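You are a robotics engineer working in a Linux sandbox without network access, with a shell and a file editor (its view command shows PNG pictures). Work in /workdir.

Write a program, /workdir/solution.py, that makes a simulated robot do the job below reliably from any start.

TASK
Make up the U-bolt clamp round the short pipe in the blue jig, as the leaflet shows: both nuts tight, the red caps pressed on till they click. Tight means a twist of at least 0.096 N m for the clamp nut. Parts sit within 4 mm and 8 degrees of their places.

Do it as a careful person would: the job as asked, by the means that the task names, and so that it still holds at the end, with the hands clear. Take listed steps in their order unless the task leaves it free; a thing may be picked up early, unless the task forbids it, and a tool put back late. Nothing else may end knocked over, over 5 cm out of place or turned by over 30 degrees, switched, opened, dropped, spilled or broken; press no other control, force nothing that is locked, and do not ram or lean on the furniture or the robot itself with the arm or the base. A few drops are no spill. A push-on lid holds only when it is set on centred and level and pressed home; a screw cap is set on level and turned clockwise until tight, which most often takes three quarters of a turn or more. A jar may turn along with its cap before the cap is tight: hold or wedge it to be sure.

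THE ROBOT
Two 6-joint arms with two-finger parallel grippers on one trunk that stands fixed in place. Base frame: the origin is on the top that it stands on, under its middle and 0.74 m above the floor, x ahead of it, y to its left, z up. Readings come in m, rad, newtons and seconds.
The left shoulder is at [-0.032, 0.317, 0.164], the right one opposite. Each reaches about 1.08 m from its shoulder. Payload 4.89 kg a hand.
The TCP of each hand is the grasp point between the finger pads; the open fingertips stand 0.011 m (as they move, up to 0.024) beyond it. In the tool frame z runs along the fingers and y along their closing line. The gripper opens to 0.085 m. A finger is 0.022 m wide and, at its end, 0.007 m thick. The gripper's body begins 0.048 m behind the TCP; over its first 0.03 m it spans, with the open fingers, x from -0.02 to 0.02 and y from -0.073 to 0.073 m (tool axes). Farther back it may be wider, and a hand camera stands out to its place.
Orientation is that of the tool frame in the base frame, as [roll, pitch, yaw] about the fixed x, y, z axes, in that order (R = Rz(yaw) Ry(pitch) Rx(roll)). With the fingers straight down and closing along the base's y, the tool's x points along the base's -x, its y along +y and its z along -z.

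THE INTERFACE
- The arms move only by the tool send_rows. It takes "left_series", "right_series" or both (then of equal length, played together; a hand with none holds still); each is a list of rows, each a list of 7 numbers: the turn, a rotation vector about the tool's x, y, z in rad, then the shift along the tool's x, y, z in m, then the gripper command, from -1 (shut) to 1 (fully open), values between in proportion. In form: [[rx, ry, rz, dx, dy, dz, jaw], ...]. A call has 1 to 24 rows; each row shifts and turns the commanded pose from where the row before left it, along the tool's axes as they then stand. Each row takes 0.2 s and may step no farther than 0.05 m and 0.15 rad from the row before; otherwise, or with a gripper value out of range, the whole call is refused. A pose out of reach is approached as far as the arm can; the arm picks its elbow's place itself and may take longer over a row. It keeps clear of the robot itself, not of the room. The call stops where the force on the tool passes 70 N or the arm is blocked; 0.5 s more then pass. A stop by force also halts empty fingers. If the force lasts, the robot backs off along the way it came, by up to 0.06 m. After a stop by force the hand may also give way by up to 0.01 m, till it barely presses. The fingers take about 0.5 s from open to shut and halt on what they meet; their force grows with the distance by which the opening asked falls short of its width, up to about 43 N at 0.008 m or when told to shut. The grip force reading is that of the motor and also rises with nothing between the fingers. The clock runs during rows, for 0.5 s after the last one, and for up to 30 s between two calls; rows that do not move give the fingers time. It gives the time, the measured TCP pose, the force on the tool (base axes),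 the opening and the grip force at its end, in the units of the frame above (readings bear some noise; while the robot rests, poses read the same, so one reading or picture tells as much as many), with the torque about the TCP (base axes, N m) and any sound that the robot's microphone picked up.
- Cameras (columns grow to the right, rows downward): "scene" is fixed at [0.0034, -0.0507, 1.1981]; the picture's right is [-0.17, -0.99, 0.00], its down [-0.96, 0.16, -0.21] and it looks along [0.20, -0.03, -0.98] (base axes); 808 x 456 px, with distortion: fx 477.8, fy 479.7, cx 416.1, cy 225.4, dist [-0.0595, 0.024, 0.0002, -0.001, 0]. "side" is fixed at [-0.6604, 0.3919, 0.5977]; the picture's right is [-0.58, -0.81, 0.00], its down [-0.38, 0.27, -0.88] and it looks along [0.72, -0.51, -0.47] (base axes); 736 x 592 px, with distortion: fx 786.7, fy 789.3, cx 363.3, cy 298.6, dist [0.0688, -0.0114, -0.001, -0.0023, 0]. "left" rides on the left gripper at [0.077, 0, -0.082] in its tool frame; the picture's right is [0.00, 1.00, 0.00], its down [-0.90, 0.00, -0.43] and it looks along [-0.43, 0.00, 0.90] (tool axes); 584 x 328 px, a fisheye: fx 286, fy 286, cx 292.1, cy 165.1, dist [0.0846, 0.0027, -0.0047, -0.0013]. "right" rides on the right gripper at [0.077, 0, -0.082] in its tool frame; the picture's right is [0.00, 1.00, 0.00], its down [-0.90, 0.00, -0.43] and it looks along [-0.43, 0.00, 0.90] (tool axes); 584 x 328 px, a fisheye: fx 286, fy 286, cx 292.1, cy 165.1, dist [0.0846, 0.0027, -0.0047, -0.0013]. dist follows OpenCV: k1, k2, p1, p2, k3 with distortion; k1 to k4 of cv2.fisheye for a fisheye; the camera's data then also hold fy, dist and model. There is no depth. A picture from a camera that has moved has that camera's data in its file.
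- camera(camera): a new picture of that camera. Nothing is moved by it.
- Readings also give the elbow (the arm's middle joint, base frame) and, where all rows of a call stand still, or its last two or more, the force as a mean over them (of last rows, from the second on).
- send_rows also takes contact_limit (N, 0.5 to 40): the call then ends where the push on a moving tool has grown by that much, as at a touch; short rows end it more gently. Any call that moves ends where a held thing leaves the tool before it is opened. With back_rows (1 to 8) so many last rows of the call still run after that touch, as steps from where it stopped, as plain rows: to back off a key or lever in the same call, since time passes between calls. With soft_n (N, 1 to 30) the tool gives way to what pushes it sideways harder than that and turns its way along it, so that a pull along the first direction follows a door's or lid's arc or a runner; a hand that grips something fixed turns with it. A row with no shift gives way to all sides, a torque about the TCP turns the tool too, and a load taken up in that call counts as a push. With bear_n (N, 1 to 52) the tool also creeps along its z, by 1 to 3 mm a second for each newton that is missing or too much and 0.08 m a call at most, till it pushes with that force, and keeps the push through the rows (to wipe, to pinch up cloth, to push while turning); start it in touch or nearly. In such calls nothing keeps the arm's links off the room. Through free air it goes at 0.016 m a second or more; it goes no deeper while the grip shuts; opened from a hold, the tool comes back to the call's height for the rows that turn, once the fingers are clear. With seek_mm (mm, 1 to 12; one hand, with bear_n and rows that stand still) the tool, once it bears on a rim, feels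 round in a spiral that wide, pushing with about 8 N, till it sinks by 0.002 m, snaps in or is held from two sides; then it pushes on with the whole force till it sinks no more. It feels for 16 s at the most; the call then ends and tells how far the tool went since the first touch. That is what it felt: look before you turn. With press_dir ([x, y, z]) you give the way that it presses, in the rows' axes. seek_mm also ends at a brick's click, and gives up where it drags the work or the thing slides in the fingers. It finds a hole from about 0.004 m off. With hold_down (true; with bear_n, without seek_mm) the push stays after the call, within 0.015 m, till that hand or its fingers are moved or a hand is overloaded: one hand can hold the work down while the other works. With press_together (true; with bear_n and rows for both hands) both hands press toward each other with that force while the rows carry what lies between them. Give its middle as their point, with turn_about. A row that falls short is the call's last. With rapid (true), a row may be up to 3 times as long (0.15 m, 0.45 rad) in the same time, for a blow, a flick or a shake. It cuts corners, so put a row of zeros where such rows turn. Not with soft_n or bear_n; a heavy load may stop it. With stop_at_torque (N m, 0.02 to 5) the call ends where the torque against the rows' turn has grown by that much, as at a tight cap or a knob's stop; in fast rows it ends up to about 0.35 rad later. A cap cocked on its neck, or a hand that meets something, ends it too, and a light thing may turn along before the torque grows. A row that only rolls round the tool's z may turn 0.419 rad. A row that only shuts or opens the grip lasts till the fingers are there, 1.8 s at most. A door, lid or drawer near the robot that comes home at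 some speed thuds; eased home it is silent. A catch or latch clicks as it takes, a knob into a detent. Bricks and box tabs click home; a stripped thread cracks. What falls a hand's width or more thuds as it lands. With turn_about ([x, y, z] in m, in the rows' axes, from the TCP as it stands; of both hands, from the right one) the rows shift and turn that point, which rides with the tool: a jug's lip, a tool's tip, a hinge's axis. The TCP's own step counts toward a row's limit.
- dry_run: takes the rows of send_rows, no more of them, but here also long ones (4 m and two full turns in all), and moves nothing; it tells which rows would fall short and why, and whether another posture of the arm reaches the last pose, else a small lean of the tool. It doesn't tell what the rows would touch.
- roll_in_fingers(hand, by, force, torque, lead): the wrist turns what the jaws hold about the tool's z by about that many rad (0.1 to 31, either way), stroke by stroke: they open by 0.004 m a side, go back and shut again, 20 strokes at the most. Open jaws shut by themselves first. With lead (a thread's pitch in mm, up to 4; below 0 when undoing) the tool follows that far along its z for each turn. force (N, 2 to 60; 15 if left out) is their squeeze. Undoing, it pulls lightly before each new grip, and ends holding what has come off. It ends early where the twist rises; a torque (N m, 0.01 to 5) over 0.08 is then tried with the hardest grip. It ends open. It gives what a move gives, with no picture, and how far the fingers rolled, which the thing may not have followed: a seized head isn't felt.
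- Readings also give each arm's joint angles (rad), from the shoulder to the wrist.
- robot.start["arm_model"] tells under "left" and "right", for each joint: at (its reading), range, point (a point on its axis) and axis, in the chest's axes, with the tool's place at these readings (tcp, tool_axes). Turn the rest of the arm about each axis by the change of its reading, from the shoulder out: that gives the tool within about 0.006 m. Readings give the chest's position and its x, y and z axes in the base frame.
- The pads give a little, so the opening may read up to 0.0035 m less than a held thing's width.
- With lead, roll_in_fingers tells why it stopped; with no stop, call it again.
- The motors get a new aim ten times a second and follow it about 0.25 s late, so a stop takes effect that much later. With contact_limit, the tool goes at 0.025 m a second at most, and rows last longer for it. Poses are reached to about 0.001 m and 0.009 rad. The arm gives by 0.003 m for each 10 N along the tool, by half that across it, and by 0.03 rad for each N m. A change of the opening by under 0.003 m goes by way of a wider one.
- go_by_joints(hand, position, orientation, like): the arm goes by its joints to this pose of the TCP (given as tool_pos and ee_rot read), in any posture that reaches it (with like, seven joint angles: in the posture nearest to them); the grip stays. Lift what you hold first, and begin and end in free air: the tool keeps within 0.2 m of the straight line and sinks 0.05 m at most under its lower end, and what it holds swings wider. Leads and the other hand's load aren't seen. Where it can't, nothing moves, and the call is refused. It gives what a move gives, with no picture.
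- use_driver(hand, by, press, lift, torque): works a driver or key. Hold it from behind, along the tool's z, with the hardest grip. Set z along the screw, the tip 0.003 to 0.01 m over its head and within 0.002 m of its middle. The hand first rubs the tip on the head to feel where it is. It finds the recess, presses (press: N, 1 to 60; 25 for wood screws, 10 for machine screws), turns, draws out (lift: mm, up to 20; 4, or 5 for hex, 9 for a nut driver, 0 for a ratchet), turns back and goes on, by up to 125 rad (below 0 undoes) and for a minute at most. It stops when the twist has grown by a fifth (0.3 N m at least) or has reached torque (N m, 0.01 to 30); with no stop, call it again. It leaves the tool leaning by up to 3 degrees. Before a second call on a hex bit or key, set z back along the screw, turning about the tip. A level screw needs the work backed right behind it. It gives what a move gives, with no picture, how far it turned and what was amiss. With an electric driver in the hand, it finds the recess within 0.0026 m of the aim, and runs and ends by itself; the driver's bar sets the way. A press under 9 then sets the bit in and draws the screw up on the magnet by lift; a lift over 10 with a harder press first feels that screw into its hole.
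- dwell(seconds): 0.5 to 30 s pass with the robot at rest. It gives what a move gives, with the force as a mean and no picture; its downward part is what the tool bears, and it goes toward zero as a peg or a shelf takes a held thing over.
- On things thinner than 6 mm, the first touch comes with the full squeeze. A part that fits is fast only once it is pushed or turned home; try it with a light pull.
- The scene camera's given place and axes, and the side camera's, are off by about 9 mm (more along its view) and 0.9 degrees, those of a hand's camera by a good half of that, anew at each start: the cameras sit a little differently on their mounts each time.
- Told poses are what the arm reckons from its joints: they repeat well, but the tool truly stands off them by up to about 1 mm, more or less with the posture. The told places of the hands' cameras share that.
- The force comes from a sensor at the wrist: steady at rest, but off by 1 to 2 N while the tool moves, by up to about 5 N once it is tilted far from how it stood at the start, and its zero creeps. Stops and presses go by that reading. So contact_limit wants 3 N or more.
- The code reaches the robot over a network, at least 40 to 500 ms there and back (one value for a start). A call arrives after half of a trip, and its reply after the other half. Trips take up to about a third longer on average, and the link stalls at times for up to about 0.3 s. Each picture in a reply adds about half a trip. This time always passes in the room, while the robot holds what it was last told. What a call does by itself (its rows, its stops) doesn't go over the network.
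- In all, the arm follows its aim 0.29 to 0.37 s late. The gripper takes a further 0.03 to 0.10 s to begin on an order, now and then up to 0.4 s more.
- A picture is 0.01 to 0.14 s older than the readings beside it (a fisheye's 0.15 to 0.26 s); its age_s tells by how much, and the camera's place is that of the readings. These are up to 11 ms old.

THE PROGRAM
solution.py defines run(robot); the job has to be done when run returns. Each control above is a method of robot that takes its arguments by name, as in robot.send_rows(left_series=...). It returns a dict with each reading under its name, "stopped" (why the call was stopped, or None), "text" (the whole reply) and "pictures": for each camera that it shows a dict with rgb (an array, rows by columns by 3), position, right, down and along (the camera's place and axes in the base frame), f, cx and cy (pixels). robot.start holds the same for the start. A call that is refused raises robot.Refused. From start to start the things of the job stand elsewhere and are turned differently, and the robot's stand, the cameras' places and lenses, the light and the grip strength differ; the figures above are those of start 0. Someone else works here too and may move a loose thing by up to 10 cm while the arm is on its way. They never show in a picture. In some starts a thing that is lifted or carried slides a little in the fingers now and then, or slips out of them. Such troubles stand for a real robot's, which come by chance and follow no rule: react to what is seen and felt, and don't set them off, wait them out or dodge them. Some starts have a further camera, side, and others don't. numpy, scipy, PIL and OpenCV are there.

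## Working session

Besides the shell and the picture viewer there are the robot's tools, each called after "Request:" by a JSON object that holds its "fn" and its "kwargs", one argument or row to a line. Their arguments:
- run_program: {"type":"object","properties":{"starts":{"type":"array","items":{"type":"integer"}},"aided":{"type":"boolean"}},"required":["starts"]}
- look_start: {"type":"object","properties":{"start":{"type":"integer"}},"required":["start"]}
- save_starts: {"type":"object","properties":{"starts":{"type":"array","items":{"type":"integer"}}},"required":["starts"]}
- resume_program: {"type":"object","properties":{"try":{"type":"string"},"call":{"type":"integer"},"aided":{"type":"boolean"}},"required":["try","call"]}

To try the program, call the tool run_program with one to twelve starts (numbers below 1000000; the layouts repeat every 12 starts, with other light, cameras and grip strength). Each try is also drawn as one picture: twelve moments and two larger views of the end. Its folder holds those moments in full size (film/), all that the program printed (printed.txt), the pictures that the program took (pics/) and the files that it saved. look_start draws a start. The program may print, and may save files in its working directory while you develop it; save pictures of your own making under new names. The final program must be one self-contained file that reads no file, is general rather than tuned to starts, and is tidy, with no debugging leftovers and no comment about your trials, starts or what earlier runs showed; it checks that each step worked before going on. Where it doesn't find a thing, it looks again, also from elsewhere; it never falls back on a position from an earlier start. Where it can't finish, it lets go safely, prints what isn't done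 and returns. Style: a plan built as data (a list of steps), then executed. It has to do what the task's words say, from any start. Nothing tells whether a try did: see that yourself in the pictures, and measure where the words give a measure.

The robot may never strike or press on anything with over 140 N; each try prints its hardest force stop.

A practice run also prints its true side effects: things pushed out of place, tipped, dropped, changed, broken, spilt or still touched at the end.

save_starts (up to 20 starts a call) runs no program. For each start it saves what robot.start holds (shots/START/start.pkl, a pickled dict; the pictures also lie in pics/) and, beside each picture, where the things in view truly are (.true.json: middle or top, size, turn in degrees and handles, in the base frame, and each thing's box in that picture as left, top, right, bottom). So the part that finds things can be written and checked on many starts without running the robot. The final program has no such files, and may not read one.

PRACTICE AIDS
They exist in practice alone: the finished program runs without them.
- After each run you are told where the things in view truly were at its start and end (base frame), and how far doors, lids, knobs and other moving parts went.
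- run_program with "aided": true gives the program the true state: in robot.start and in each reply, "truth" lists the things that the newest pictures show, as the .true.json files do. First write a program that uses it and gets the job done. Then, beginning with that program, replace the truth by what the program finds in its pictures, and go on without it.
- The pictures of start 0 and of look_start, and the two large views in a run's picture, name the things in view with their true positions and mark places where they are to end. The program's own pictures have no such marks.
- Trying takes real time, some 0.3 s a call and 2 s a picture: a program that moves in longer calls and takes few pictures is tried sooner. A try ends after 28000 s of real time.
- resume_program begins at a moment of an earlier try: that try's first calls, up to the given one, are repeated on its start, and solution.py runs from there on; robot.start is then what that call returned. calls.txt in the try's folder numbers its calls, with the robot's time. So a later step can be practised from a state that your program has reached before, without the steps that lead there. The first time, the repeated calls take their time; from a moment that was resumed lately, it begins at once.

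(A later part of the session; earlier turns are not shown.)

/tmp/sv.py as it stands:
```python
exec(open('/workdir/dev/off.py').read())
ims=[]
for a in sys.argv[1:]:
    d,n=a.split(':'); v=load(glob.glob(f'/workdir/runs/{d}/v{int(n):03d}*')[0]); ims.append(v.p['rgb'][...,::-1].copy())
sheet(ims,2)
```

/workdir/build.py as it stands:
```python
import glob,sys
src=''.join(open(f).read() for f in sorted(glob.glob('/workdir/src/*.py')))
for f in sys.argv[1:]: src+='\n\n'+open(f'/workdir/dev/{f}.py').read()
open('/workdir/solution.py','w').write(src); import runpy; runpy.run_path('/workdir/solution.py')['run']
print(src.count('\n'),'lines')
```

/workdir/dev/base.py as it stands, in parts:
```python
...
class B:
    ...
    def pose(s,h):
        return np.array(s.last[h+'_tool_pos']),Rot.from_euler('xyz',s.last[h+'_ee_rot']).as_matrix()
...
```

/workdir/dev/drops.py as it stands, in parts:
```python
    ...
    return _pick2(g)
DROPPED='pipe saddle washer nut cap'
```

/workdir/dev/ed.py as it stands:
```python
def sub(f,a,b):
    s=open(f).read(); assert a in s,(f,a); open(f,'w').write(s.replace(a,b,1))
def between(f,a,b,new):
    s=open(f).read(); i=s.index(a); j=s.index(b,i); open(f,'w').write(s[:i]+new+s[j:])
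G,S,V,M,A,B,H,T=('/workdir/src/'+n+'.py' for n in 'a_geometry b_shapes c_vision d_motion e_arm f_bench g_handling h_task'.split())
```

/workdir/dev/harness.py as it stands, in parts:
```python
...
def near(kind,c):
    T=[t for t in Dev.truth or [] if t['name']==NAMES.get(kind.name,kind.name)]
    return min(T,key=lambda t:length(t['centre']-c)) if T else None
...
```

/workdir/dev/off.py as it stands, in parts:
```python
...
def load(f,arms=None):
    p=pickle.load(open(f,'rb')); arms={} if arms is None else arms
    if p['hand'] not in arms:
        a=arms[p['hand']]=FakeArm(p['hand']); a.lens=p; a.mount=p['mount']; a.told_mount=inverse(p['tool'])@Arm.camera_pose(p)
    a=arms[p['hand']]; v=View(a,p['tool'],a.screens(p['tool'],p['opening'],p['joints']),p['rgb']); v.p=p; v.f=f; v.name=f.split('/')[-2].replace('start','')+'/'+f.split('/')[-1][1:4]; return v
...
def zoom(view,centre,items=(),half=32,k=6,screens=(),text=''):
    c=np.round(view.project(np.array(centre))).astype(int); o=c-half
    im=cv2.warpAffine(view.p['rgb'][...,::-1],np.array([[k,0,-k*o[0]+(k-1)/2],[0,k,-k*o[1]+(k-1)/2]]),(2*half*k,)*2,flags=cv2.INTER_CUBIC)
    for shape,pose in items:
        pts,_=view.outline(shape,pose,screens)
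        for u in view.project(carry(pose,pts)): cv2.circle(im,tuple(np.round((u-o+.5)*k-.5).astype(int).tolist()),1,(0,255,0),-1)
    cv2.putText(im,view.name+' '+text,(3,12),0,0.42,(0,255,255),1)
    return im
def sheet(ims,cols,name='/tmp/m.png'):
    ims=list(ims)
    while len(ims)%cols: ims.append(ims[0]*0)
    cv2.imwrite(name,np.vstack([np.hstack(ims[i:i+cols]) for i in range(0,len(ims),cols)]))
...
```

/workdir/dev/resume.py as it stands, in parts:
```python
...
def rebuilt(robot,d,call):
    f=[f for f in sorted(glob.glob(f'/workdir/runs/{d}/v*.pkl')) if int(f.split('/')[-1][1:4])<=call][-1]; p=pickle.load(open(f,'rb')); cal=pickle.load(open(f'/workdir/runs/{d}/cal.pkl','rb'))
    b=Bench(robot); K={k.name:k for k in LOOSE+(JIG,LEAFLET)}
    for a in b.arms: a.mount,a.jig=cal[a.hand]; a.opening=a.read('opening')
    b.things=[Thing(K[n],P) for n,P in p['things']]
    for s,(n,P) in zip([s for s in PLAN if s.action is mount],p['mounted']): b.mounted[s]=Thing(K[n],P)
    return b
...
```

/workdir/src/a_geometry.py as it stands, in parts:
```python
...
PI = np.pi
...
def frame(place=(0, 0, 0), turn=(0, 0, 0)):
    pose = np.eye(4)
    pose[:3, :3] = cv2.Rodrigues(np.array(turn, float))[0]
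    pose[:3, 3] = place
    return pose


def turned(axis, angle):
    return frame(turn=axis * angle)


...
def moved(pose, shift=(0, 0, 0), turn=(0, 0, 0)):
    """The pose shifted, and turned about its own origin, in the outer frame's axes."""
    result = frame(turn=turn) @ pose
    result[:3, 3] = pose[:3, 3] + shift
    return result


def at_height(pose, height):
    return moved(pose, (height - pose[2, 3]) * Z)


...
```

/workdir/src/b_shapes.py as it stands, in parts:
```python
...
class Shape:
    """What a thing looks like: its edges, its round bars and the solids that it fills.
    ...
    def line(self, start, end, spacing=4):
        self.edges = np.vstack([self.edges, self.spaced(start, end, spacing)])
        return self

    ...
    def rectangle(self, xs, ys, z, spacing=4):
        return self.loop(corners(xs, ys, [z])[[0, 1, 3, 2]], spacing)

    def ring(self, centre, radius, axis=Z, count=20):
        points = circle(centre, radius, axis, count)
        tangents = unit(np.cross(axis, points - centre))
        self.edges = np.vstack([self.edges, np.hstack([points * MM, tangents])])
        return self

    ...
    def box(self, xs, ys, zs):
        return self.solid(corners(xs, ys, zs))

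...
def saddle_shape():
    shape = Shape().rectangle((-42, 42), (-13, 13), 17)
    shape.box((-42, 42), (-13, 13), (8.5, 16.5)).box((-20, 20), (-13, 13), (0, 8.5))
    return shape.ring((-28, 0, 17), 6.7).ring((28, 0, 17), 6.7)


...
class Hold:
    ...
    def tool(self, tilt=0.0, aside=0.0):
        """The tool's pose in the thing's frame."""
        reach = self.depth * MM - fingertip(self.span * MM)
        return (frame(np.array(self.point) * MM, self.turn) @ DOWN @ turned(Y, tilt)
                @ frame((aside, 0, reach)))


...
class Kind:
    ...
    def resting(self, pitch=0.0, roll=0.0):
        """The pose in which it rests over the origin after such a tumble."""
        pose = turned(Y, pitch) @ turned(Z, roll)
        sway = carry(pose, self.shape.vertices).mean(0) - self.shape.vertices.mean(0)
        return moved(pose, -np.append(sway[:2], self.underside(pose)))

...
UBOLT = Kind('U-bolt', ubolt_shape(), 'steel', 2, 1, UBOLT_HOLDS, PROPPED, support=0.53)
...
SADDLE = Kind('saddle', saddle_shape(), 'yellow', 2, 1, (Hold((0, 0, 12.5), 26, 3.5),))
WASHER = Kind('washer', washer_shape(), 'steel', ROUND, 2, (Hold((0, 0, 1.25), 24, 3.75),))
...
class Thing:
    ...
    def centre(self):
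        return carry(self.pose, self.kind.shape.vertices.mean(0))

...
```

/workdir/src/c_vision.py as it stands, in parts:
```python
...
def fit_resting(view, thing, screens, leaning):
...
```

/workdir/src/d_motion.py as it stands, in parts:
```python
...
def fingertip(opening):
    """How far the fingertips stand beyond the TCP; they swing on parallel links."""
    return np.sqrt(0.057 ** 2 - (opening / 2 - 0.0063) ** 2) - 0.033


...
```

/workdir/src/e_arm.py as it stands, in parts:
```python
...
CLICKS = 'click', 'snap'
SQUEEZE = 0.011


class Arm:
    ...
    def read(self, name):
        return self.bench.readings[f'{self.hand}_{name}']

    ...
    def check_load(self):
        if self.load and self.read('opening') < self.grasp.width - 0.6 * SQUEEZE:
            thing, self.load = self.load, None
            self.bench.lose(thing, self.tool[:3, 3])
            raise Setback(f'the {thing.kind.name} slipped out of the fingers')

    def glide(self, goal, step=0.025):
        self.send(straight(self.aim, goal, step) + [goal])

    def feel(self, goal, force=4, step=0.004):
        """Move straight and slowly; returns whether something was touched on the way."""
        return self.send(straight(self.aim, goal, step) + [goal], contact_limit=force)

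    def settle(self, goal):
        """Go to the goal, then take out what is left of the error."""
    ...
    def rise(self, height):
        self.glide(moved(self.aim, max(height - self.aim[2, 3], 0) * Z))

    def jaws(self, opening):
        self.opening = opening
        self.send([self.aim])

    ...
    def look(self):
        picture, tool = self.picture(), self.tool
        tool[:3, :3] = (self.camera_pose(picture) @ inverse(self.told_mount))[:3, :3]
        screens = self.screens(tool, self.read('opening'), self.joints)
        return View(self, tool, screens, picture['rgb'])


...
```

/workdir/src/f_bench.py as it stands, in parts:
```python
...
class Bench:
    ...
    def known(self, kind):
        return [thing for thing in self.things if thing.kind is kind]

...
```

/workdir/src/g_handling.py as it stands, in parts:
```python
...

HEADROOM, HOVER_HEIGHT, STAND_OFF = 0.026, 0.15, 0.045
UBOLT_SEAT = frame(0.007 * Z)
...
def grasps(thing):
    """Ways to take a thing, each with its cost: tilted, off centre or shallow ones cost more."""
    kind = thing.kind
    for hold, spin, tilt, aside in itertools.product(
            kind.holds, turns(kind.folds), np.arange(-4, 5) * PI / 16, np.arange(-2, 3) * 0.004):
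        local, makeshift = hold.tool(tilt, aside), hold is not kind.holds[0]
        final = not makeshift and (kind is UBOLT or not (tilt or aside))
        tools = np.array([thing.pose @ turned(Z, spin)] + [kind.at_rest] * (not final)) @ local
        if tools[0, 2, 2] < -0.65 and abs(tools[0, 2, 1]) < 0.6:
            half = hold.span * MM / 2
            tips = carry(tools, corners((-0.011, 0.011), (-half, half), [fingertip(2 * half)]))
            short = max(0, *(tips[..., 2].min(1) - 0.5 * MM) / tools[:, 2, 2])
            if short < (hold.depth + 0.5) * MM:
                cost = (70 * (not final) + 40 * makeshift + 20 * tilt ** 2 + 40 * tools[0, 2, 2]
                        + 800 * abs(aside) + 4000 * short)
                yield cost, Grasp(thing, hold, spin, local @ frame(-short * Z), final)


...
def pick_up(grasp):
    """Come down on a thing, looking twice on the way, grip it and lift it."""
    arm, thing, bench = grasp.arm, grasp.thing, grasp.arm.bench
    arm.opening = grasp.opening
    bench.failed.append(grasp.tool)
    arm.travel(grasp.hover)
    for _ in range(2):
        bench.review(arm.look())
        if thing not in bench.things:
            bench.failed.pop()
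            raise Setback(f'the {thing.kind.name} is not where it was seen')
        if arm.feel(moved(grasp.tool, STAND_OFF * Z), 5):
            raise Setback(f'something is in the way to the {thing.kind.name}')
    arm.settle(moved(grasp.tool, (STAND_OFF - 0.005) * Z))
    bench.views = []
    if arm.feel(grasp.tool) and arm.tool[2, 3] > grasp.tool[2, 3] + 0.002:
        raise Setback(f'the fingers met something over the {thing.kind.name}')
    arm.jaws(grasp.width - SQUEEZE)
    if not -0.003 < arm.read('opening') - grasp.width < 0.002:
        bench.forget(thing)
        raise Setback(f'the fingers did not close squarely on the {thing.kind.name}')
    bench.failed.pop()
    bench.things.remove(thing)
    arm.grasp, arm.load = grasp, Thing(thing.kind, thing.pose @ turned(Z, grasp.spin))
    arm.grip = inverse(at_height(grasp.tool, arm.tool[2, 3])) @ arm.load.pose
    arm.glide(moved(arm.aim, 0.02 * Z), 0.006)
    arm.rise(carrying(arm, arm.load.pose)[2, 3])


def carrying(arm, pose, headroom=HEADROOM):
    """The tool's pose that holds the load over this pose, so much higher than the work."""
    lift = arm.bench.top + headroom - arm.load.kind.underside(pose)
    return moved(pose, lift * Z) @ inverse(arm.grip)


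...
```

```bash
cd /workdir && grep "feel\|jaws" runs/032_start44/log.txt | cut -c1-110 | sed -n 1,22p; export OMP_NUM_THREADS=1; ls runs/032_start44/*.pkl | head -4; python /tmp/sv.py $(ls runs/032_start44/v*.pkl | sed -n '1p;3p' | sed 's/runs\///; s/\/v/:/; s/_[a-z]*.pkl//')
```

```text
#9 feel l 493.2 cpu0 [ 238.8 -217.3   24.1] F [0.1, 0.0, -0.1] op 0.0327 0.1  
#10 jaws l 494.5 cpu0 [ 238.8 -217.3   24.1] F [0.1, 0.3, -0.2] op 0.0248 0.0  
#11 jaws l 495.7 cpu0 [ 238.8 -217.3   24.3] F [-0.5, 0.1, 0.5] op 0.0197 0.0  
#14 jaws l 500.5 cpu0 [ 238.8 -217.3   25. ] F [-0.4, -0.3, -0.1] op 0.0327 0.1  
#19 feel l 507.6 cpu0 [ 335.6 -203.2   25. ] F [-0.5, 0.4, 0.4] op 0.0327 0.1  
#20 jaws l 508.9 cpu0 [ 335.8 -203.2   26.2] F [-0.5, 0.9, 2.3] op 0.0208 0.4  
#23 jaws l 513.7 cpu1 [ 335.9 -202.8   25.2] F [-0.3, 0.1, -0.2] op 0.0327 0.1  
#31 feel l 523.9 cpu1 [ 335.9 -202.3   24.6] F [-0.3, -0.2, 0.1] op 0.0327 0.0  
#32 jaws l 525.2 cpu1 [ 335.8 -202.3   24.5] F [-0.4, -0.3, 0.1] op 0.0248 0.0  
#33 jaws l 526.2 cpu1 [ 336.4 -202.4   26.1] F [0.1, 0.8, 3.9] op 0.0213 0.7  
#34 jaws l 527.4 cpu1 [ 336.6 -202.7   26.5] F [-0.1, 1.0, 5.4] op 0.0124 0.1  
#37 jaws l 532.3 cpu1 [ 335.9 -202.1   25.6] F [0.6, 0.9, 0.3] op 0.0324 0.1  
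#45 feel l 542.7 cpu1 [ 334.9 -206.9   23.5] F [0.1, 0.7, 0.4] op 0.0324 0.0  
#46 jaws l 543.9 cpu1 [ 335.3 -207.2   26.4] F [-0.2, 1.9, 6.5] op 0.0124 0.1  
#49 jaws l 549.1 cpu1 [ 335.  -207.1   26.7] F [-0.4, 0.7, 0.3] op 0.0335 0.1  
#54 feel l 555.7 cpu1 [ 334.4 -214.    23.4] F [-0.1, 0.6, 1.0] op 0.0335 0.1  
#55 jaws l 556.9 cpu1 [ 334.7 -214.    26.6] F [-0.4, 2.6, 6.0] op 0.02 1.9  
#58 jaws l 561.8 cpu1 [ 334.2 -213.5   24.9] F [0.3, 0.0, -0.1] op 0.0335 0.1  
#65 feel l 571.0 cpu1 [ 337.  -217.9   28.1] F [-0.6, 1.5, 0.9] op 0.0335 0.0  
#66 jaws l 572.2 cpu1 [ 336.9 -217.9   28.8] F [0.2, 2.0, 2.6] op 0.0135 0.1  
#69 jaws l 577.1 cpu1 [ 337.  -218.2   29.6] F [-0.6, 2.0, 1.4] op 0.0335 0.1  
#74 feel l 584.2 cpu1 [ 336.9 -217.2   28.8] F [0.2, 1.6, 0.0] op 0.0335 0.1  
runs/032_start44/cal.pkl
runs/032_start44/v004_.pkl
runs/032_start44/v017_.pkl
runs/032_start44/v026_.pkl
```

View /tmp/m.png

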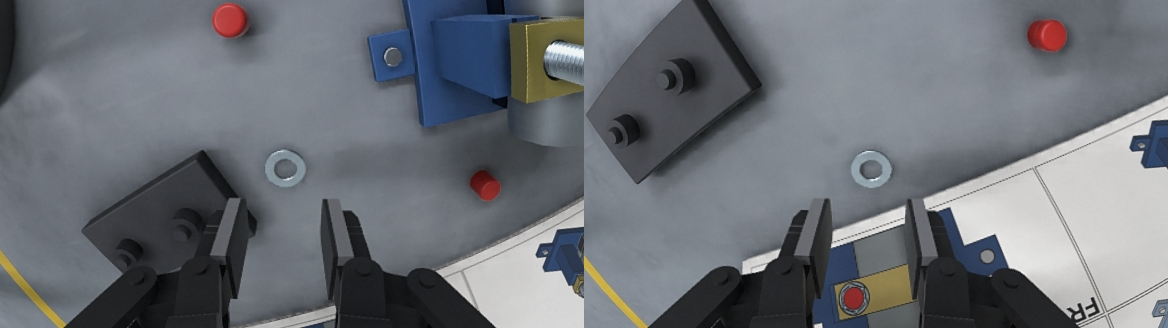

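```bash
cd /workdir && cat > dev/case.py <<'E'
# practice: ways of taking a washer that lies flat on the bench
def run(robot):
    b=rebuilt(robot,'031_start44',303); a=b.working_arm; w=b.known(WASHER)[0]; R=a.tool
    for name,gap,tilt,stages in [('first',-.001,0,(.013,)),('a',-.002,0,(.013,)),('b',-.004,0,(.013,)),('c',-.006,0,(.013,)),('d',-.004,0,(.020,)),('tilt',-.002,.2,(.013,)),('tilt2',-.004,.2,(.013,))]:
        a.opening=.033; a.glide(at_height(moved(R,w.pose[:3,3]-R[:3,3]),.07)); v=a.look(); t=near(WASHER,w.centre); w.pose[:2,3]=t['centre'][:2]
        g=moved(R,w.pose[:3,3]-R[:3,3])@turned(Y,tilt); g=at_height(g,gap+.011*abs(np.sin(tilt)))@frame(-fingertip(.024)*Z); g=moved(g,(g[:3,0]*(1,1,0))*.008*(tilt>0))
        a.settle(moved(g,.02*Z)); a.feel(g,30); out=[(round(a.tool[2,3]*1000,1),a.read('contact_force')[2])]
        try:
            for s in stages: a.jaws(s); out.append((a.read('opening'),a.read('grasp_force'),round(a.tool[2,3]*1000,1),a.read('contact_force')[2]))
            a.glide(moved(g,.02*Z),.006); out.append(a.read('opening')); a.look(); out.append(near(WASHER,w.centre)['tilt']); a.glide(moved(g,(.001-gap)*Z),.006)
        except Setback as e: out.append('left')
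        print(name,str(out).replace('np.float64','')); a.jaws(.033); a.rise(.07)
E
python build.py harness resume
```

```text
1894 lines
```

Request:
{"fn": "resume_program", "kwargs": {
  "try": "031_start44",
  "call": 303,
  "aided": true
}}

```text
start 44: the program ran to its end; ended at 578 s after 74 calls; force stops 0; side effects: none; picture: runs/033_start44/film.png
truly, at the start (base frame, m): u-bolt middle [0.157, 0.113, 0.051], turned -63.0 degrees; short pipe middle [0.245, 0.042, 0.021], turned -111.0 degrees; saddle middle [0.06, 0.255, 0.008], turned 143.0 degrees; clamp washer middle [0.25, -0.281, 0.027], turned -76.0 degrees; clamp washer middle [0.264, -0.336, 0.027], turned -76.0 degrees; clamp nut middle [0.088, -0.069, 0.005], turned -13.0 degrees; red thread cap middle [0.154, -0.219, 0.008], turned 162.0 degrees; clamp nut middle [0.052, -0.273, 0.005], turned 147.0 degrees; red thread cap middle [0.282, -0.094, 0.008], turned 164.0 degrees; leaflet middle [0.446, -0.094, 0.133], turned -81.0 degrees; rack post middle [0.261, -0.664, 0.128], turned -90.0 degrees
truly, at the end (base frame, m): u-bolt middle [0.19, -0.08, 0.051], turned -91.0 degrees; short pipe middle [0.19, -0.08, 0.042], turned -91.0 degrees; saddle middle [0.19, -0.08, 0.063], turned -90.0 degrees; clamp washer middle [0.336, -0.206, 0.001], turned -63.0 degrees; clamp washer middle [0.19, -0.053, 0.074], turned -72.0 degrees; clamp nut middle [0.088, -0.069, 0.005], turned -13.0 degrees; red thread cap middle [0.154, -0.219, 0.008], turned 162.0 degrees; clamp nut middle [0.052, -0.273, 0.005], turned 147.0 degrees; red thread cap middle [0.282, -0.094, 0.008], turned 164.0 degrees; washer board middle [0.257, -0.309, 0.015], turned -76.0 degrees;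 leaflet middle [0.446, -0.094, 0.133], turned -81.0 degrees; black holder middle [0.158, 0.113, 0.026], turned -63.0 degrees
first [((23.4), 0.4), (0.0127, 0.8, (24.2), 2.7), 0.0127, 0]
a [((23.4), 2.9), 'left']
b [((23.5), 7.1), (0.0235, 29.6, (23.9), 9.0), 'left']
c [((23.1), 12.0), (0.0232, 29.0, (24.4), 13.9), 'left']
d [((23.1), 7.3), (0.0235, 16.6, (23.9), 9.7), 0.0235, 0]
tilt [((25.1), 5.4), (0.0232, 28.7, (25.7), 6.2), 0.0232, 0]
tilt2 [((24.9), 9.0), (0.0232, 28.4, (25.7), 9.6), 0.0232, 1]
```

```bash
cd /workdir && python - <<'E'
exec(open('/workdir/dev/ed.py').read())
sub(H,"""    arm.jaws(grasp.width - SQUEEZE)
    if not -0.003""","""    close_on(grasp)
    if not -0.003""")
sub(H,"""def carrying(arm""",'''def close_on(grasp):
    """Grip a thing; to get hold of a flat one, the fingertips must bear on the bench."""
    arm, flat = grasp.arm, grasp.thing.centre[2] < 0.003
    if flat:
        arm.glide(moved(arm.aim, -0.0045 * Z), 0.002)
    arm.jaws(grasp.width - (0.004 if flat else SQUEEZE))


def carrying(arm''')
sub(H,"(kind is UBOLT or not (tilt or aside))","(kind in (UBOLT, WASHER) or not (tilt or aside))")
sub(A,"self.read('opening') < self.grasp.width - 0.6 * SQUEEZE:","self.read('opening') < 0.4 * self.grasp.width + 0.6 * self.opening:")
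sub(A,"SQUEEZE = 0.011\n","")
sub(H,"HEADROOM, HOVER_HEIGHT, STAND_OFF = 0.026, 0.15, 0.045","HEADROOM, HOVER_HEIGHT, STAND_OFF, SQUEEZE = 0.026, 0.15, 0.045, 0.011")
sub('dev/drops.py',"DROPPED='pipe saddle","DROPPED='saddle")
E
python build.py harness drops; python dev/lint.py
```

```text
1912 lines
undefined ['refusal', 'setback']
unused ['_']
undefined global top self
long [539, 561, 999, 1086, 1178, 1213, 1238, 1243, 1405, 1493, 1533, 1578]
```

Request:
{"fn": "run_program", "kwargs": {
  "starts": [31,40,45],
  "aided": true
}}

```text
start 31: the program ran to its end; ended at 277 s after 141 calls; force stops 0; side effects: none; picture: runs/034_start31/film.png
truly, at the start (base frame, m): u-bolt middle [0.287, 0.115, 0.051], turned -88.0 degrees; short pipe middle [0.278, -0.01, 0.021], turned -1.0 degrees; saddle middle [0.063, -0.096, 0.008], turned -45.0 degrees; clamp washer middle [0.302, -0.264, 0.027], turned -74.0 degrees; clamp washer middle [0.318, -0.318, 0.027], turned -74.0 degrees; clamp nut middle [-0.018, -0.178, 0.005], turned -38.0 degrees; red thread cap middle [0.291, -0.123, 0.008], turned 81.0 degrees; clamp nut middle [0.291, -0.166, 0.005], turned 39.0 degrees; red thread cap middle [0.116, -0.304, 0.008], turned -11.0 degrees; rack post middle [0.261, -0.664, 0.128], turned -90.0 degrees; leaflet middle [0.459, 0.036, 0.133], turned -89.0 degrees; rack post middle [0.261, -0.736, 0.128], turned -90.0 degrees; washer board middle [0.31, -0.291, 0.015], turned -74.0 degrees; post holder middle [0.265, -0.7, 0.015], turned -90.0 degrees; yellow sign middle [0.151, -0.74, 0.03], turned -90.0 degrees; bin rail middle [0.115, -0.74, 0.033], turned -90.0 degrees
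truly, at the end (base frame, m): u-bolt middle [0.19, -0.079, 0.051], turned -90.0 degrees; short pipe middle [0.192, -0.08, 0.042], turned -90.0 degrees; saddle middle [0.121, -0.054, 0.008], turned -115.0 degrees; clamp washer middle [0.302, -0.264, 0.027], turned -74.0 degrees; clamp washer middle [0.318, -0.318, 0.027], turned -74.0 degrees; clamp nut middle [-0.018, -0.178, 0.005], turned -38.0 degrees; red thread cap middle [0.291, -0.123, 0.008], turned 81.0 degrees; clamp nut middle [0.291, -0.166, 0.005], turned 39.0 degrees; red thread cap middle [0.116, -0.304, 0.008], turned -11.0 degrees
put the saddle over the legs: the saddle slipped out of the fingers
put the saddle over the legs: neither hand can get at the saddle
put the saddle over the legs: neither hand can get at the saddle
put the saddle over the legs: neither hand can get at the saddle
put the saddle over the legs: neither hand can get at the saddle
put the saddle over the legs: neither hand can get at the saddle
put the saddle over the legs: neither hand can get at the saddle
put the saddle over the legs: neither hand can get at the saddle
Not done: put the saddle over the legs; put on the left washer; put on the right washer; put on the left nut; put on the right nut; run both nuts down; tighten both nuts; put on the left cap; put on the right cap; press the left cap till it clicks; press the right cap till it clicks; set the clamp upright

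start 40: the program ran to its end; ended at 1092 s after 736 calls; force stops 0; side effects: none; picture: runs/034_start40/film.png
truly, at the start (base frame, m): u-bolt middle [0.224, 0.102, 0.051], turned -96.0 degrees; short pipe middle [0.108, 0.107, 0.021], turned 120.0 degrees; saddle middle [0.045, -0.103, 0.008], turned 112.0 degrees; clamp washer middle [0.235, -0.328, 0.027], turned -104.0 degrees; clamp washer middle [0.222, -0.382, 0.027], turned -104.0 degrees; clamp nut middle [0.081, -0.189, 0.005], turned -43.0 degrees; red thread cap middle [0.252, -0.178, 0.008], turned 34.0 degrees; clamp nut middle [0.259, 0.009, 0.005], turned -135.0 degrees; red thread cap middle [0.166, -0.217, 0.008], turned 160.0 degrees; leaflet middle [0.438, 0.011, 0.133], turned -98.0 degrees; rack post middle [0.261, -0.664, 0.128], turned -90.0 degrees; rack post middle [0.261, -0.736, 0.128], turned -90.0 degrees; washer board middle [0.228, -0.355, 0.015], turned -104.0 degrees; black holder middle [0.225, 0.102, 0.026], turned -96.0 degrees; post holder middle [0.265, -0.7, 0.015], turned -90.0 degrees
truly, at the end (base frame, m): u-bolt middle [0.19, -0.08, 0.051], turned -90.0 degrees; short pipe middle [0.191, -0.08, 0.042], turned 90.0 degrees; saddle middle [0.19, -0.078, 0.063], turned 90.0 degrees; clamp washer middle [0.249, -0.124, 0.001], turned 13.0 degrees; clamp washer middle [0.221, -0.383, 0.027], turned -104.0 degrees; clamp nut middle [0.081, -0.189, 0.005], turned -43.0 degrees; red thread cap middle [0.254, -0.248, 0.008], turned 105.0 degrees; clamp nut middle [0.259, 0.009, 0.005], turned -135.0 degrees; red thread cap middle [0.166, -0.217, 0.008], turned 160.0 degrees
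lay the pipe between its legs: the pipe is not where it was seen
put the saddle over the legs: the saddle slipped out of the fingers
put the saddle over the legs: the saddle slipped out of the fingers
put on the left washer: the washer slipped out of the fingers
put on the left washer: the washer does not go down onto its seat
put on the left washer: the washer does not go down onto its seat
put on the left washer: the washer does not go down onto its seat
put on the left washer: the washer does not go down onto its seat
put on the left washer: the washer does not go down onto its seat
put on the left washer: the washer does not go down onto its seat
put on the left washer: the washer does not go down onto its seat
Not done: put on the left washer; put on the right washer; put on the left nut; put on the right nut; run both nuts down; tighten both nuts; put on the left cap; put on the right cap; press the left cap till it clicks; press the right cap till it clicks; set the clamp upright

start 45: the program ran to its end; ended at 1335 s after 798 calls; force stops 0; side effects: none; picture: runs/034_start45/film.png
truly, at the start (base frame, m): u-bolt middle [0.201, 0.088, 0.051], turned -61.0 degrees; short pipe middle [0.316, 0.292, 0.021], turned 110.0 degrees; saddle middle [0.319, 0.187, 0.008], turned 80.0 degrees; clamp washer middle [0.216, -0.274, 0.027], turned -90.0 degrees; clamp washer middle [0.216, -0.33, 0.027], turned -90.0 degrees; red thread cap middle [0.234, -0.211, 0.008], turned 43.0 degrees; clamp nut middle [0.129, -0.259, 0.005], turned 89.0 degrees; red thread cap middle [0.241, -0.176, 0.008], turned 2.0 degrees; leaflet middle [0.472, -0.113, 0.133], turned -89.0 degrees; rack post middle [0.261, -0.664, 0.128], turned -90.0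 degrees; washer board middle [0.216, -0.302, 0.015], turned -90.0 degrees; rack post middle [0.261, -0.736, 0.128], turned -90.0 degrees
truly, at the end (base frame, m): u-bolt middle [0.191, -0.08, 0.051], turned -90.0 degrees; short pipe middle [0.191, -0.081, 0.042], turned 84.0 degrees; saddle middle [0.19, -0.078, 0.071], turned 91.0 degrees; clamp washer middle [0.222, -0.175, 0.001], turned -102.0 degrees; clamp washer middle [0.214, -0.331, 0.027], turned -75.0 degrees; clamp nut middle [0.004, -0.281, 0.005], turned -58.0 degrees; red thread cap middle [0.234, -0.211, 0.008], turned 43.0 degrees; clamp nut middle [0.129, -0.259, 0.005], turned 89.0 degrees; red thread cap middle [0.243, -0.176, 0.008], turned 2.0 degrees
put the saddle over the legs: the saddle slipped out of the fingers
put the saddle over the legs: the saddle does not go down onto its seat
put on the left washer: the washer slipped out of the fingers
put on the left washer: the washer does not go down onto its seat
put on the left washer: the washer does not go down onto its seat
put on the left washer: the washer does not go down onto its seat
put on the left washer: the washer does not go down onto its seat
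put on the left washer: the washer does not go down onto its seat
put on the left washer: the washer does not go down onto its seat
put on the left washer: the washer does not go down onto its seat
Not done: put on the left washer; put on the right washer; put on the left nut; put on the right nut; run both nuts down; tighten both nuts; put on the left cap; put on the right cap; press the left cap till it clicks; press the right cap till it clicks; set the clamp upright
```

```bash
cd /workdir && echo == 40; sed -n '/STEP put on the left washer/,$p' runs/034_start40/log.txt | grep "GRASP\|SETBACK\|DROP\|LOWER\|GRIP\|FIT\|jaws<close\|feel<lower" | cut -c1-150 | head -20; echo == 45; sed -n '/STEP lay the pipe/,$p' runs/034_start45/log.txt | grep "GRASP\|SETBACK\|DROP\|LOWER\|GRIP\|TRUE\|inspect v\|STEP" | cut -c1-170 | head -44
```

```text
== 40
GRASP washer right 0 plain roomy [ 238. -326.   47.] [-0.14 -0.14 -0.98]
#218 jaws<close_on<pick_up r 379.4 cpu43 [ 237.8 -325.6   47.4] F [0.4, 0.0, 0.5] op 0.024 39.4  
DROP washer [ 57. -75. 152.]
SETBACK the washer slipped out of the fingers
GRASP washer right 0 plain roomy [ 227. -377.   46.] [-0.27 -0.28 -0.92]
#258 jaws<close_on<pick_up r 420.6 cpu44 [ 226.7 -377.2   45.2] F [0.9, -0.3, 0.7] op 0.024 40.0  
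    FIT measure_grip v263 washer 0.77 d [-0.1  0.2 -0. ] [0. 0. 0.] true-fit [ 0.1 -0.4 -0.2] tilt 0
    GRIP washer est [-0.3  0.2 -0.5] true-est [ 0.1 -0.4 -0.2] tilt 0 yaw 30 toolx [-0.9  0. ]
    FIT measure_studs v263 U-bolt 0.60 d [-0.5  1.2  0. ] [0.  0.  1.1] true-fit [ 0.5 -0.3 -0.1] tilt 1
#269 feel<lower<lower r 439.8 cpu45 [181.7 -51.1  97.8] F [-0.4, 0.0, -0.5] op 0.024 39.5 TOUCH 
#270 feel<lower<lower r 441.0 cpu45 [181.7 -51.   97.8] F [-0.7, -0.1, -0.5] op 0.024 39.8 TOUCH 
    LOWER washer left 7.2
    FIT measure_grip v273 washer 0.77 d [ 0. -0.  0.] [0. 0. 0.] true-fit [-0.2 -0.6 -0.2] tilt 0
    GRIP washer est [-0.3  0.2 -0.5] true-est [-0.2 -0.6 -0.2] tilt 0 yaw 30 toolx [-0.9 -0. ]
    FIT measure_studs v273 U-bolt 0.70 d [-0.6  1.4  0. ] [0. 0. 1.] true-fit [ 0.6 -0.5 -0.1] tilt 1
#279 feel<lower<lower r 454.5 cpu45 [181.1 -50.7  97.7] F [0.3, 0.4, 0.1] op 0.024 40.2 TOUCH 
#280 feel<lower<lower r 455.7 cpu45 [181.1 -50.7  97.7] F [0.3, 0.1, -0.1] op 0.024 39.6 TOUCH 
    LOWER washer left 7.0
    FIT measure_grip v283 washer 0.75 d [-0. -0. -0.] [0. 0. 0.] true-fit [ 0.3  0.4 -0.2] tilt 0
    GRIP washer est [-0.3  0.2 -0.5] true-est [ 0.3  0.4 -0.2] tilt 0 yaw 30 toolx [-0.9 -0. ]
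== 45
STEP lay the pipe between its legs #83
GRASP pipe left 0 plain roomy [344. 303.  34.] [-0.  0. -1.]
    GRIP pipe est [-0.1  0.2  5.2] true-est [ 1.1 -0.1 -1.4] tilt 10 yaw 1 toolx [-1.  0.]
    LOWER pipe left -0.7
    FIT inspect v116 pipe 0.62 d [-2.6 -1.5  4. ] [ 0.  0. -0.] true-fit [ 1.9  1.3 -3.5] tilt 7
    TRUE u-bolt[0, 0, 51]t1 pipe[1, 0, 42]t7
    FIT inspect v118 pipe 0.58 d [-0.7 -0.5  1.9] [0.  0.  0.2] true-fit [ 0.   0.3 -1.4] tilt 7
    TRUE u-bolt[0, 0, 51]t1 pipe[1, 0, 42]t7
STEP put the saddle over the legs #118
GRASP saddle right 0 plain roomy [319. 187.  33.] [-0.  0. -1.]
DROP saddle [  8.  57. 176.]
SETBACK the saddle slipped out of the fingers
GRASP saddle right 0 plain roomy [314. -18.  33.] [-0. -0. -1.]
    GRIP saddle est [ 1.9  0.5 -0. ] true-est [-6.  -0.4  0.6] tilt 180 yaw 0 toolx [-0. -1.]
    LOWER saddle left 41.5
    GRIP saddle est [1.9 0.4 3.3] true-est [-5.1 -0.1 -2.2] tilt 180 yaw 0 toolx [-0. -1.]
    LOWER saddle left 38.3
    GRIP saddle est [3.2 0.1 3.3] true-est [-6.7 -0.3 -2.6] tilt 179 yaw 1 toolx [-0. -1.]
    LOWER saddle left 37.8
    GRIP saddle est [0.9 0.6 3.3] true-est [-4.5 -1.  -3.5] tilt 178 yaw 0 toolx [ 0. -1.]
    LOWER saddle left 38.2
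    GRIP saddle est [0.2 0.5 3.3] true-est [-3.6 -0.3 -2.9] tilt 179 yaw 0 toolx [-0. -1.]
    LOWER saddle left 38.6
    GRIP saddle est [1.5 0.3 3.3] true-est [-4.7 -0.4 -2.2] tilt 179 yaw 0 toolx [ 0. -1.]
    LOWER saddle left 38.8
    GRIP saddle est [2.  0.6 3.3] true-est [-5.9 -0.1 -1.6] tilt 180 yaw 0 toolx [ 0. -1.]
    LOWER saddle left 39.3
    GRIP saddle est [3.  0.3 3.2] true-est [-6.6  0.3 -0.5] tilt 180 yaw 0 toolx [-0. -1.]
    LOWER saddle left 39.6
SETBACK the saddle does not go down onto its seat
    GRIP saddle est [4.4 0.5 3.2] true-est [-7.4 -0.6 -0.2] tilt 180 yaw 0 toolx [ 0. -1.]
    LOWER saddle left 39.2
    GRIP saddle est [4.6 0.1 3.1] true-est [-7.1  0.   0.4] tilt 179 yaw 0 toolx [-0. -1.]
    LOWER saddle left 39.6
    GRIP saddle est [5.3 0.4 3.1] true-est [-8.  -0.6  0.2] tilt 179 yaw 0 toolx [ 0. -1.]
    LOWER saddle left 39.5
    GRIP saddle est [5.6 0.4 3.1] true-est [-8.5 -0.5  0.6] tilt 179 yaw 0 toolx [ 0. -1.]
    LOWER saddle left 39.5
    GRIP saddle est [6.  0.5 3.1] true-est [-8.7 -0.3  0.9] tilt 179 yaw 0 toolx [ 0.  -0.9]
    LOWER saddle left 39.4
    GRIP saddle est [5.8 0.1 9.2] true-est [-8.2  0.3 -4.3] tilt 179 yaw 0 toolx [-0.  -0.9]
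    LOWER saddle left 33.6
    GRIP saddle est [1.6 0.4 9.2] true-est [-3.8  0.3 -5.5] tilt 180 yaw 0 toolx [ 0. -1.]
    LOWER saddle left 34.6
```

```bash
cd /workdir && for r in 017_start23 024_start27 024_start31 034_start40; do echo == $r; grep -B3 "left the tool" runs/$r/log.txt | grep "^#" | cut -c1-125 | head -4; done; python - <<'E'
exec(open('/workdir/dev/ed.py').read())
sub(H,"(kind in (UBOLT, WASHER) or not (tilt or aside))","(kind is UBOLT or not (tilt or aside))")
E
grep " saddle \[" runs/034_start45/log.txt | tail -7; export OMP_NUM_THREADS=1; python /tmp/sv.py $(grep "keep.* saddle \[" runs/034_start45/log.txt | tail -2 | awk '{print "034_start45:" substr($2,2)}') $(grep "scan.* saddle \[" runs/034_start31/log.txt | tail -1 | awk '{print "034_start31:" substr($2,2)}') 034_start45:118
```

```text
== 017_start23
#49 glide<settle<settle r 150.8 cpu57 [170.1 107.4 128.6] F [0.3, 0.1, 0.6] op 0.0851 0.1  
#50 feel<pick_up<pick_up r 154.2 cpu57 [170.3 107.5  88.6] F [0.4, 0.0, 0.7] op 0.0851 0.1  
#51 jaws<pick_up<pick_up r 156.2 cpu57 [170.2 106.9  89.1] F [1.4, 1.1, 2.6] op 0.0675 20.4  
#52 glide<pick_up<pick_up r 159.3 cpu57 [170.9 108.  110.1] F [1.1, 0.2, -1.4] op 0.0122 20.4 stopped in row 5 (right hand): 
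== 024_start27
#61 jaws<pick_up<pick_up r 175.8 cpu63 [229.4 179.3  88.8] F [0.1, 0.0, 1.9] op 0.0677 23.3  
#62 glide<pick_up<pick_up r 177.5 cpu63 [229.6 179.3 107.8] F [-0.1, 0.1, -1.7] op 0.0677 22.3  
#63 glide<rise<pick_up r 179.2 cpu63 [229.3 179.5 204.7] F [-0.1, 0.0, -1.7] op 0.0677 22.6  
#64 follow<travel<insert r 181.6 cpu63 [190.4 -30.2 204.3] F [0.1, 0.4, 0.0] op 0.0573 0.0 stopped in row 7 (right hand): the
== 024_start31
#57 feel<pick_up<pick_up r 177.2 cpu67 [286.6 116.1  87.8] F [0.1, 0.3, 0.5] op 0.0853 0.0  
#58 jaws<pick_up<pick_up r 178.7 cpu67 [286.6 115.8  88.1] F [-0.1, -1.1, 1.7] op 0.0677 36.0  
#59 glide<pick_up<pick_up r 180.6 cpu67 [286.5 115.7 108.3] F [0.2, -0.1, -2.2] op 0.0677 35.7  
#60 glide<rise<pick_up r 182.7 cpu67 [286.2 115.2 202.9] F [0.3, -0.4, -0.4] op 0.0572 0.1 stopped in row 5 (right hand): the
== 034_start40
DROP saddle [  8.  57. 176.]
    scan v147 saddle [347.7 -30.6] 0.47 err 39.0
    scan v152 saddle [311.4 -15.2] 0.57 err 5.0
    scan v152 saddle [348.1 -30.1] 0.41 err 39.1
    scan v164 saddle [314.1 -18.5] 0.70 err 7.5
    keep v169 saddle [314.9 -15.4] 0.73 err 4.5
    keep v171 saddle [315.1 -14.7] 0.59 err 3.9
```

View /tmp/m.png

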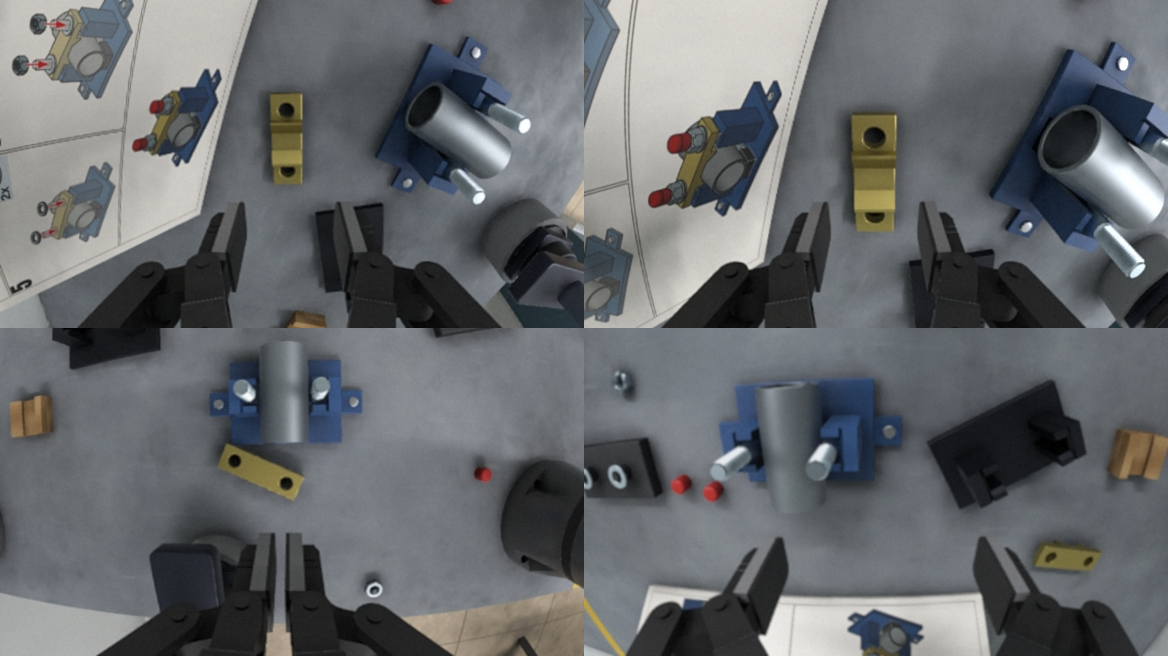

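```bash
cd /workdir && export OMP_NUM_THREADS=1 && cp -r src /tmp/src_034 && python - <<'E'
exec(open('/workdir/dev/ed.py').read())
between(S,"def saddle_shape():","def washer_shape",'''def saddle_shape():
    shape = Shape().rectangle((-42, 42), (-13, 13), 17)
    shape.box((-42, 42), (-13, 13), (8.5, 16.5)).box((-18, 18), (-13, 13), (0, 8.5))
    for s in (-1, 1):
        shape.ring((28 * s, 0, 17), 6.7).ring((28 * s, 0, 8.4), 6.7)
        shape.line((15 * s, -13, 0), (15 * s, 13, 0)).line((42 * s, -13, 8.5), (42 * s, 13, 8.5))
        for y in (-13, 13):
            shape.line((22 * s, y, 8.5), (42 * s, y, 8.5)).line((5 * s, y, 8), (15 * s, y, 0))
            shape.line((42 * s, y, 8.5), (42 * s, y, 17))
    return shape


''')
E
cat > /tmp/sd.py <<'E'
exec(open('/workdir/dev/off.py').read())
ims=[]
for n in (152,164,169,171):
    v=load(glob.glob(f'/workdir/runs/034_start45/v{n:03d}*')[0]); t=[t for t in v.p['truth'] if t['name']=='saddle'][0]
    P=frame((*t['centre'][:2],0),Z*np.radians(t['yaw']))
    fs=[fit_resting(v,Thing(SADDLE,P@R),(),False) for R in (SADDLE.resting(PI),SADDLE.resting(),turned(Z,PI/2)@SADDLE.resting(PI/2,PI/2),turned(Z,-PI/2)@SADDLE.resting(PI/2,PI/2))]
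    print(n,[round(float(f.support),2) for f in fs],(fs[0].centre-t['centre'])*1000)
    if n>165: ims.append(zoom(v,fs[0].centre,[(SADDLE.shape,fs[0].pose)],half=70,k=4))
sheet(ims,2)
E
python /tmp/sd.py
```

```text
152 [0.75, 0.58, 0.29, 0.27] [-0.15  -0.596  0.125]
164 [0.71, 0.56, 0.28, 0.18] [-0.799  0.438  0.125]
169 [0.74, 0.67, 0.4, 0.28] [-0.589 -0.601  0.125]
171 [0.75, 0.57, 0.27, 0.28] [-0.385  0.055  0.125]
```

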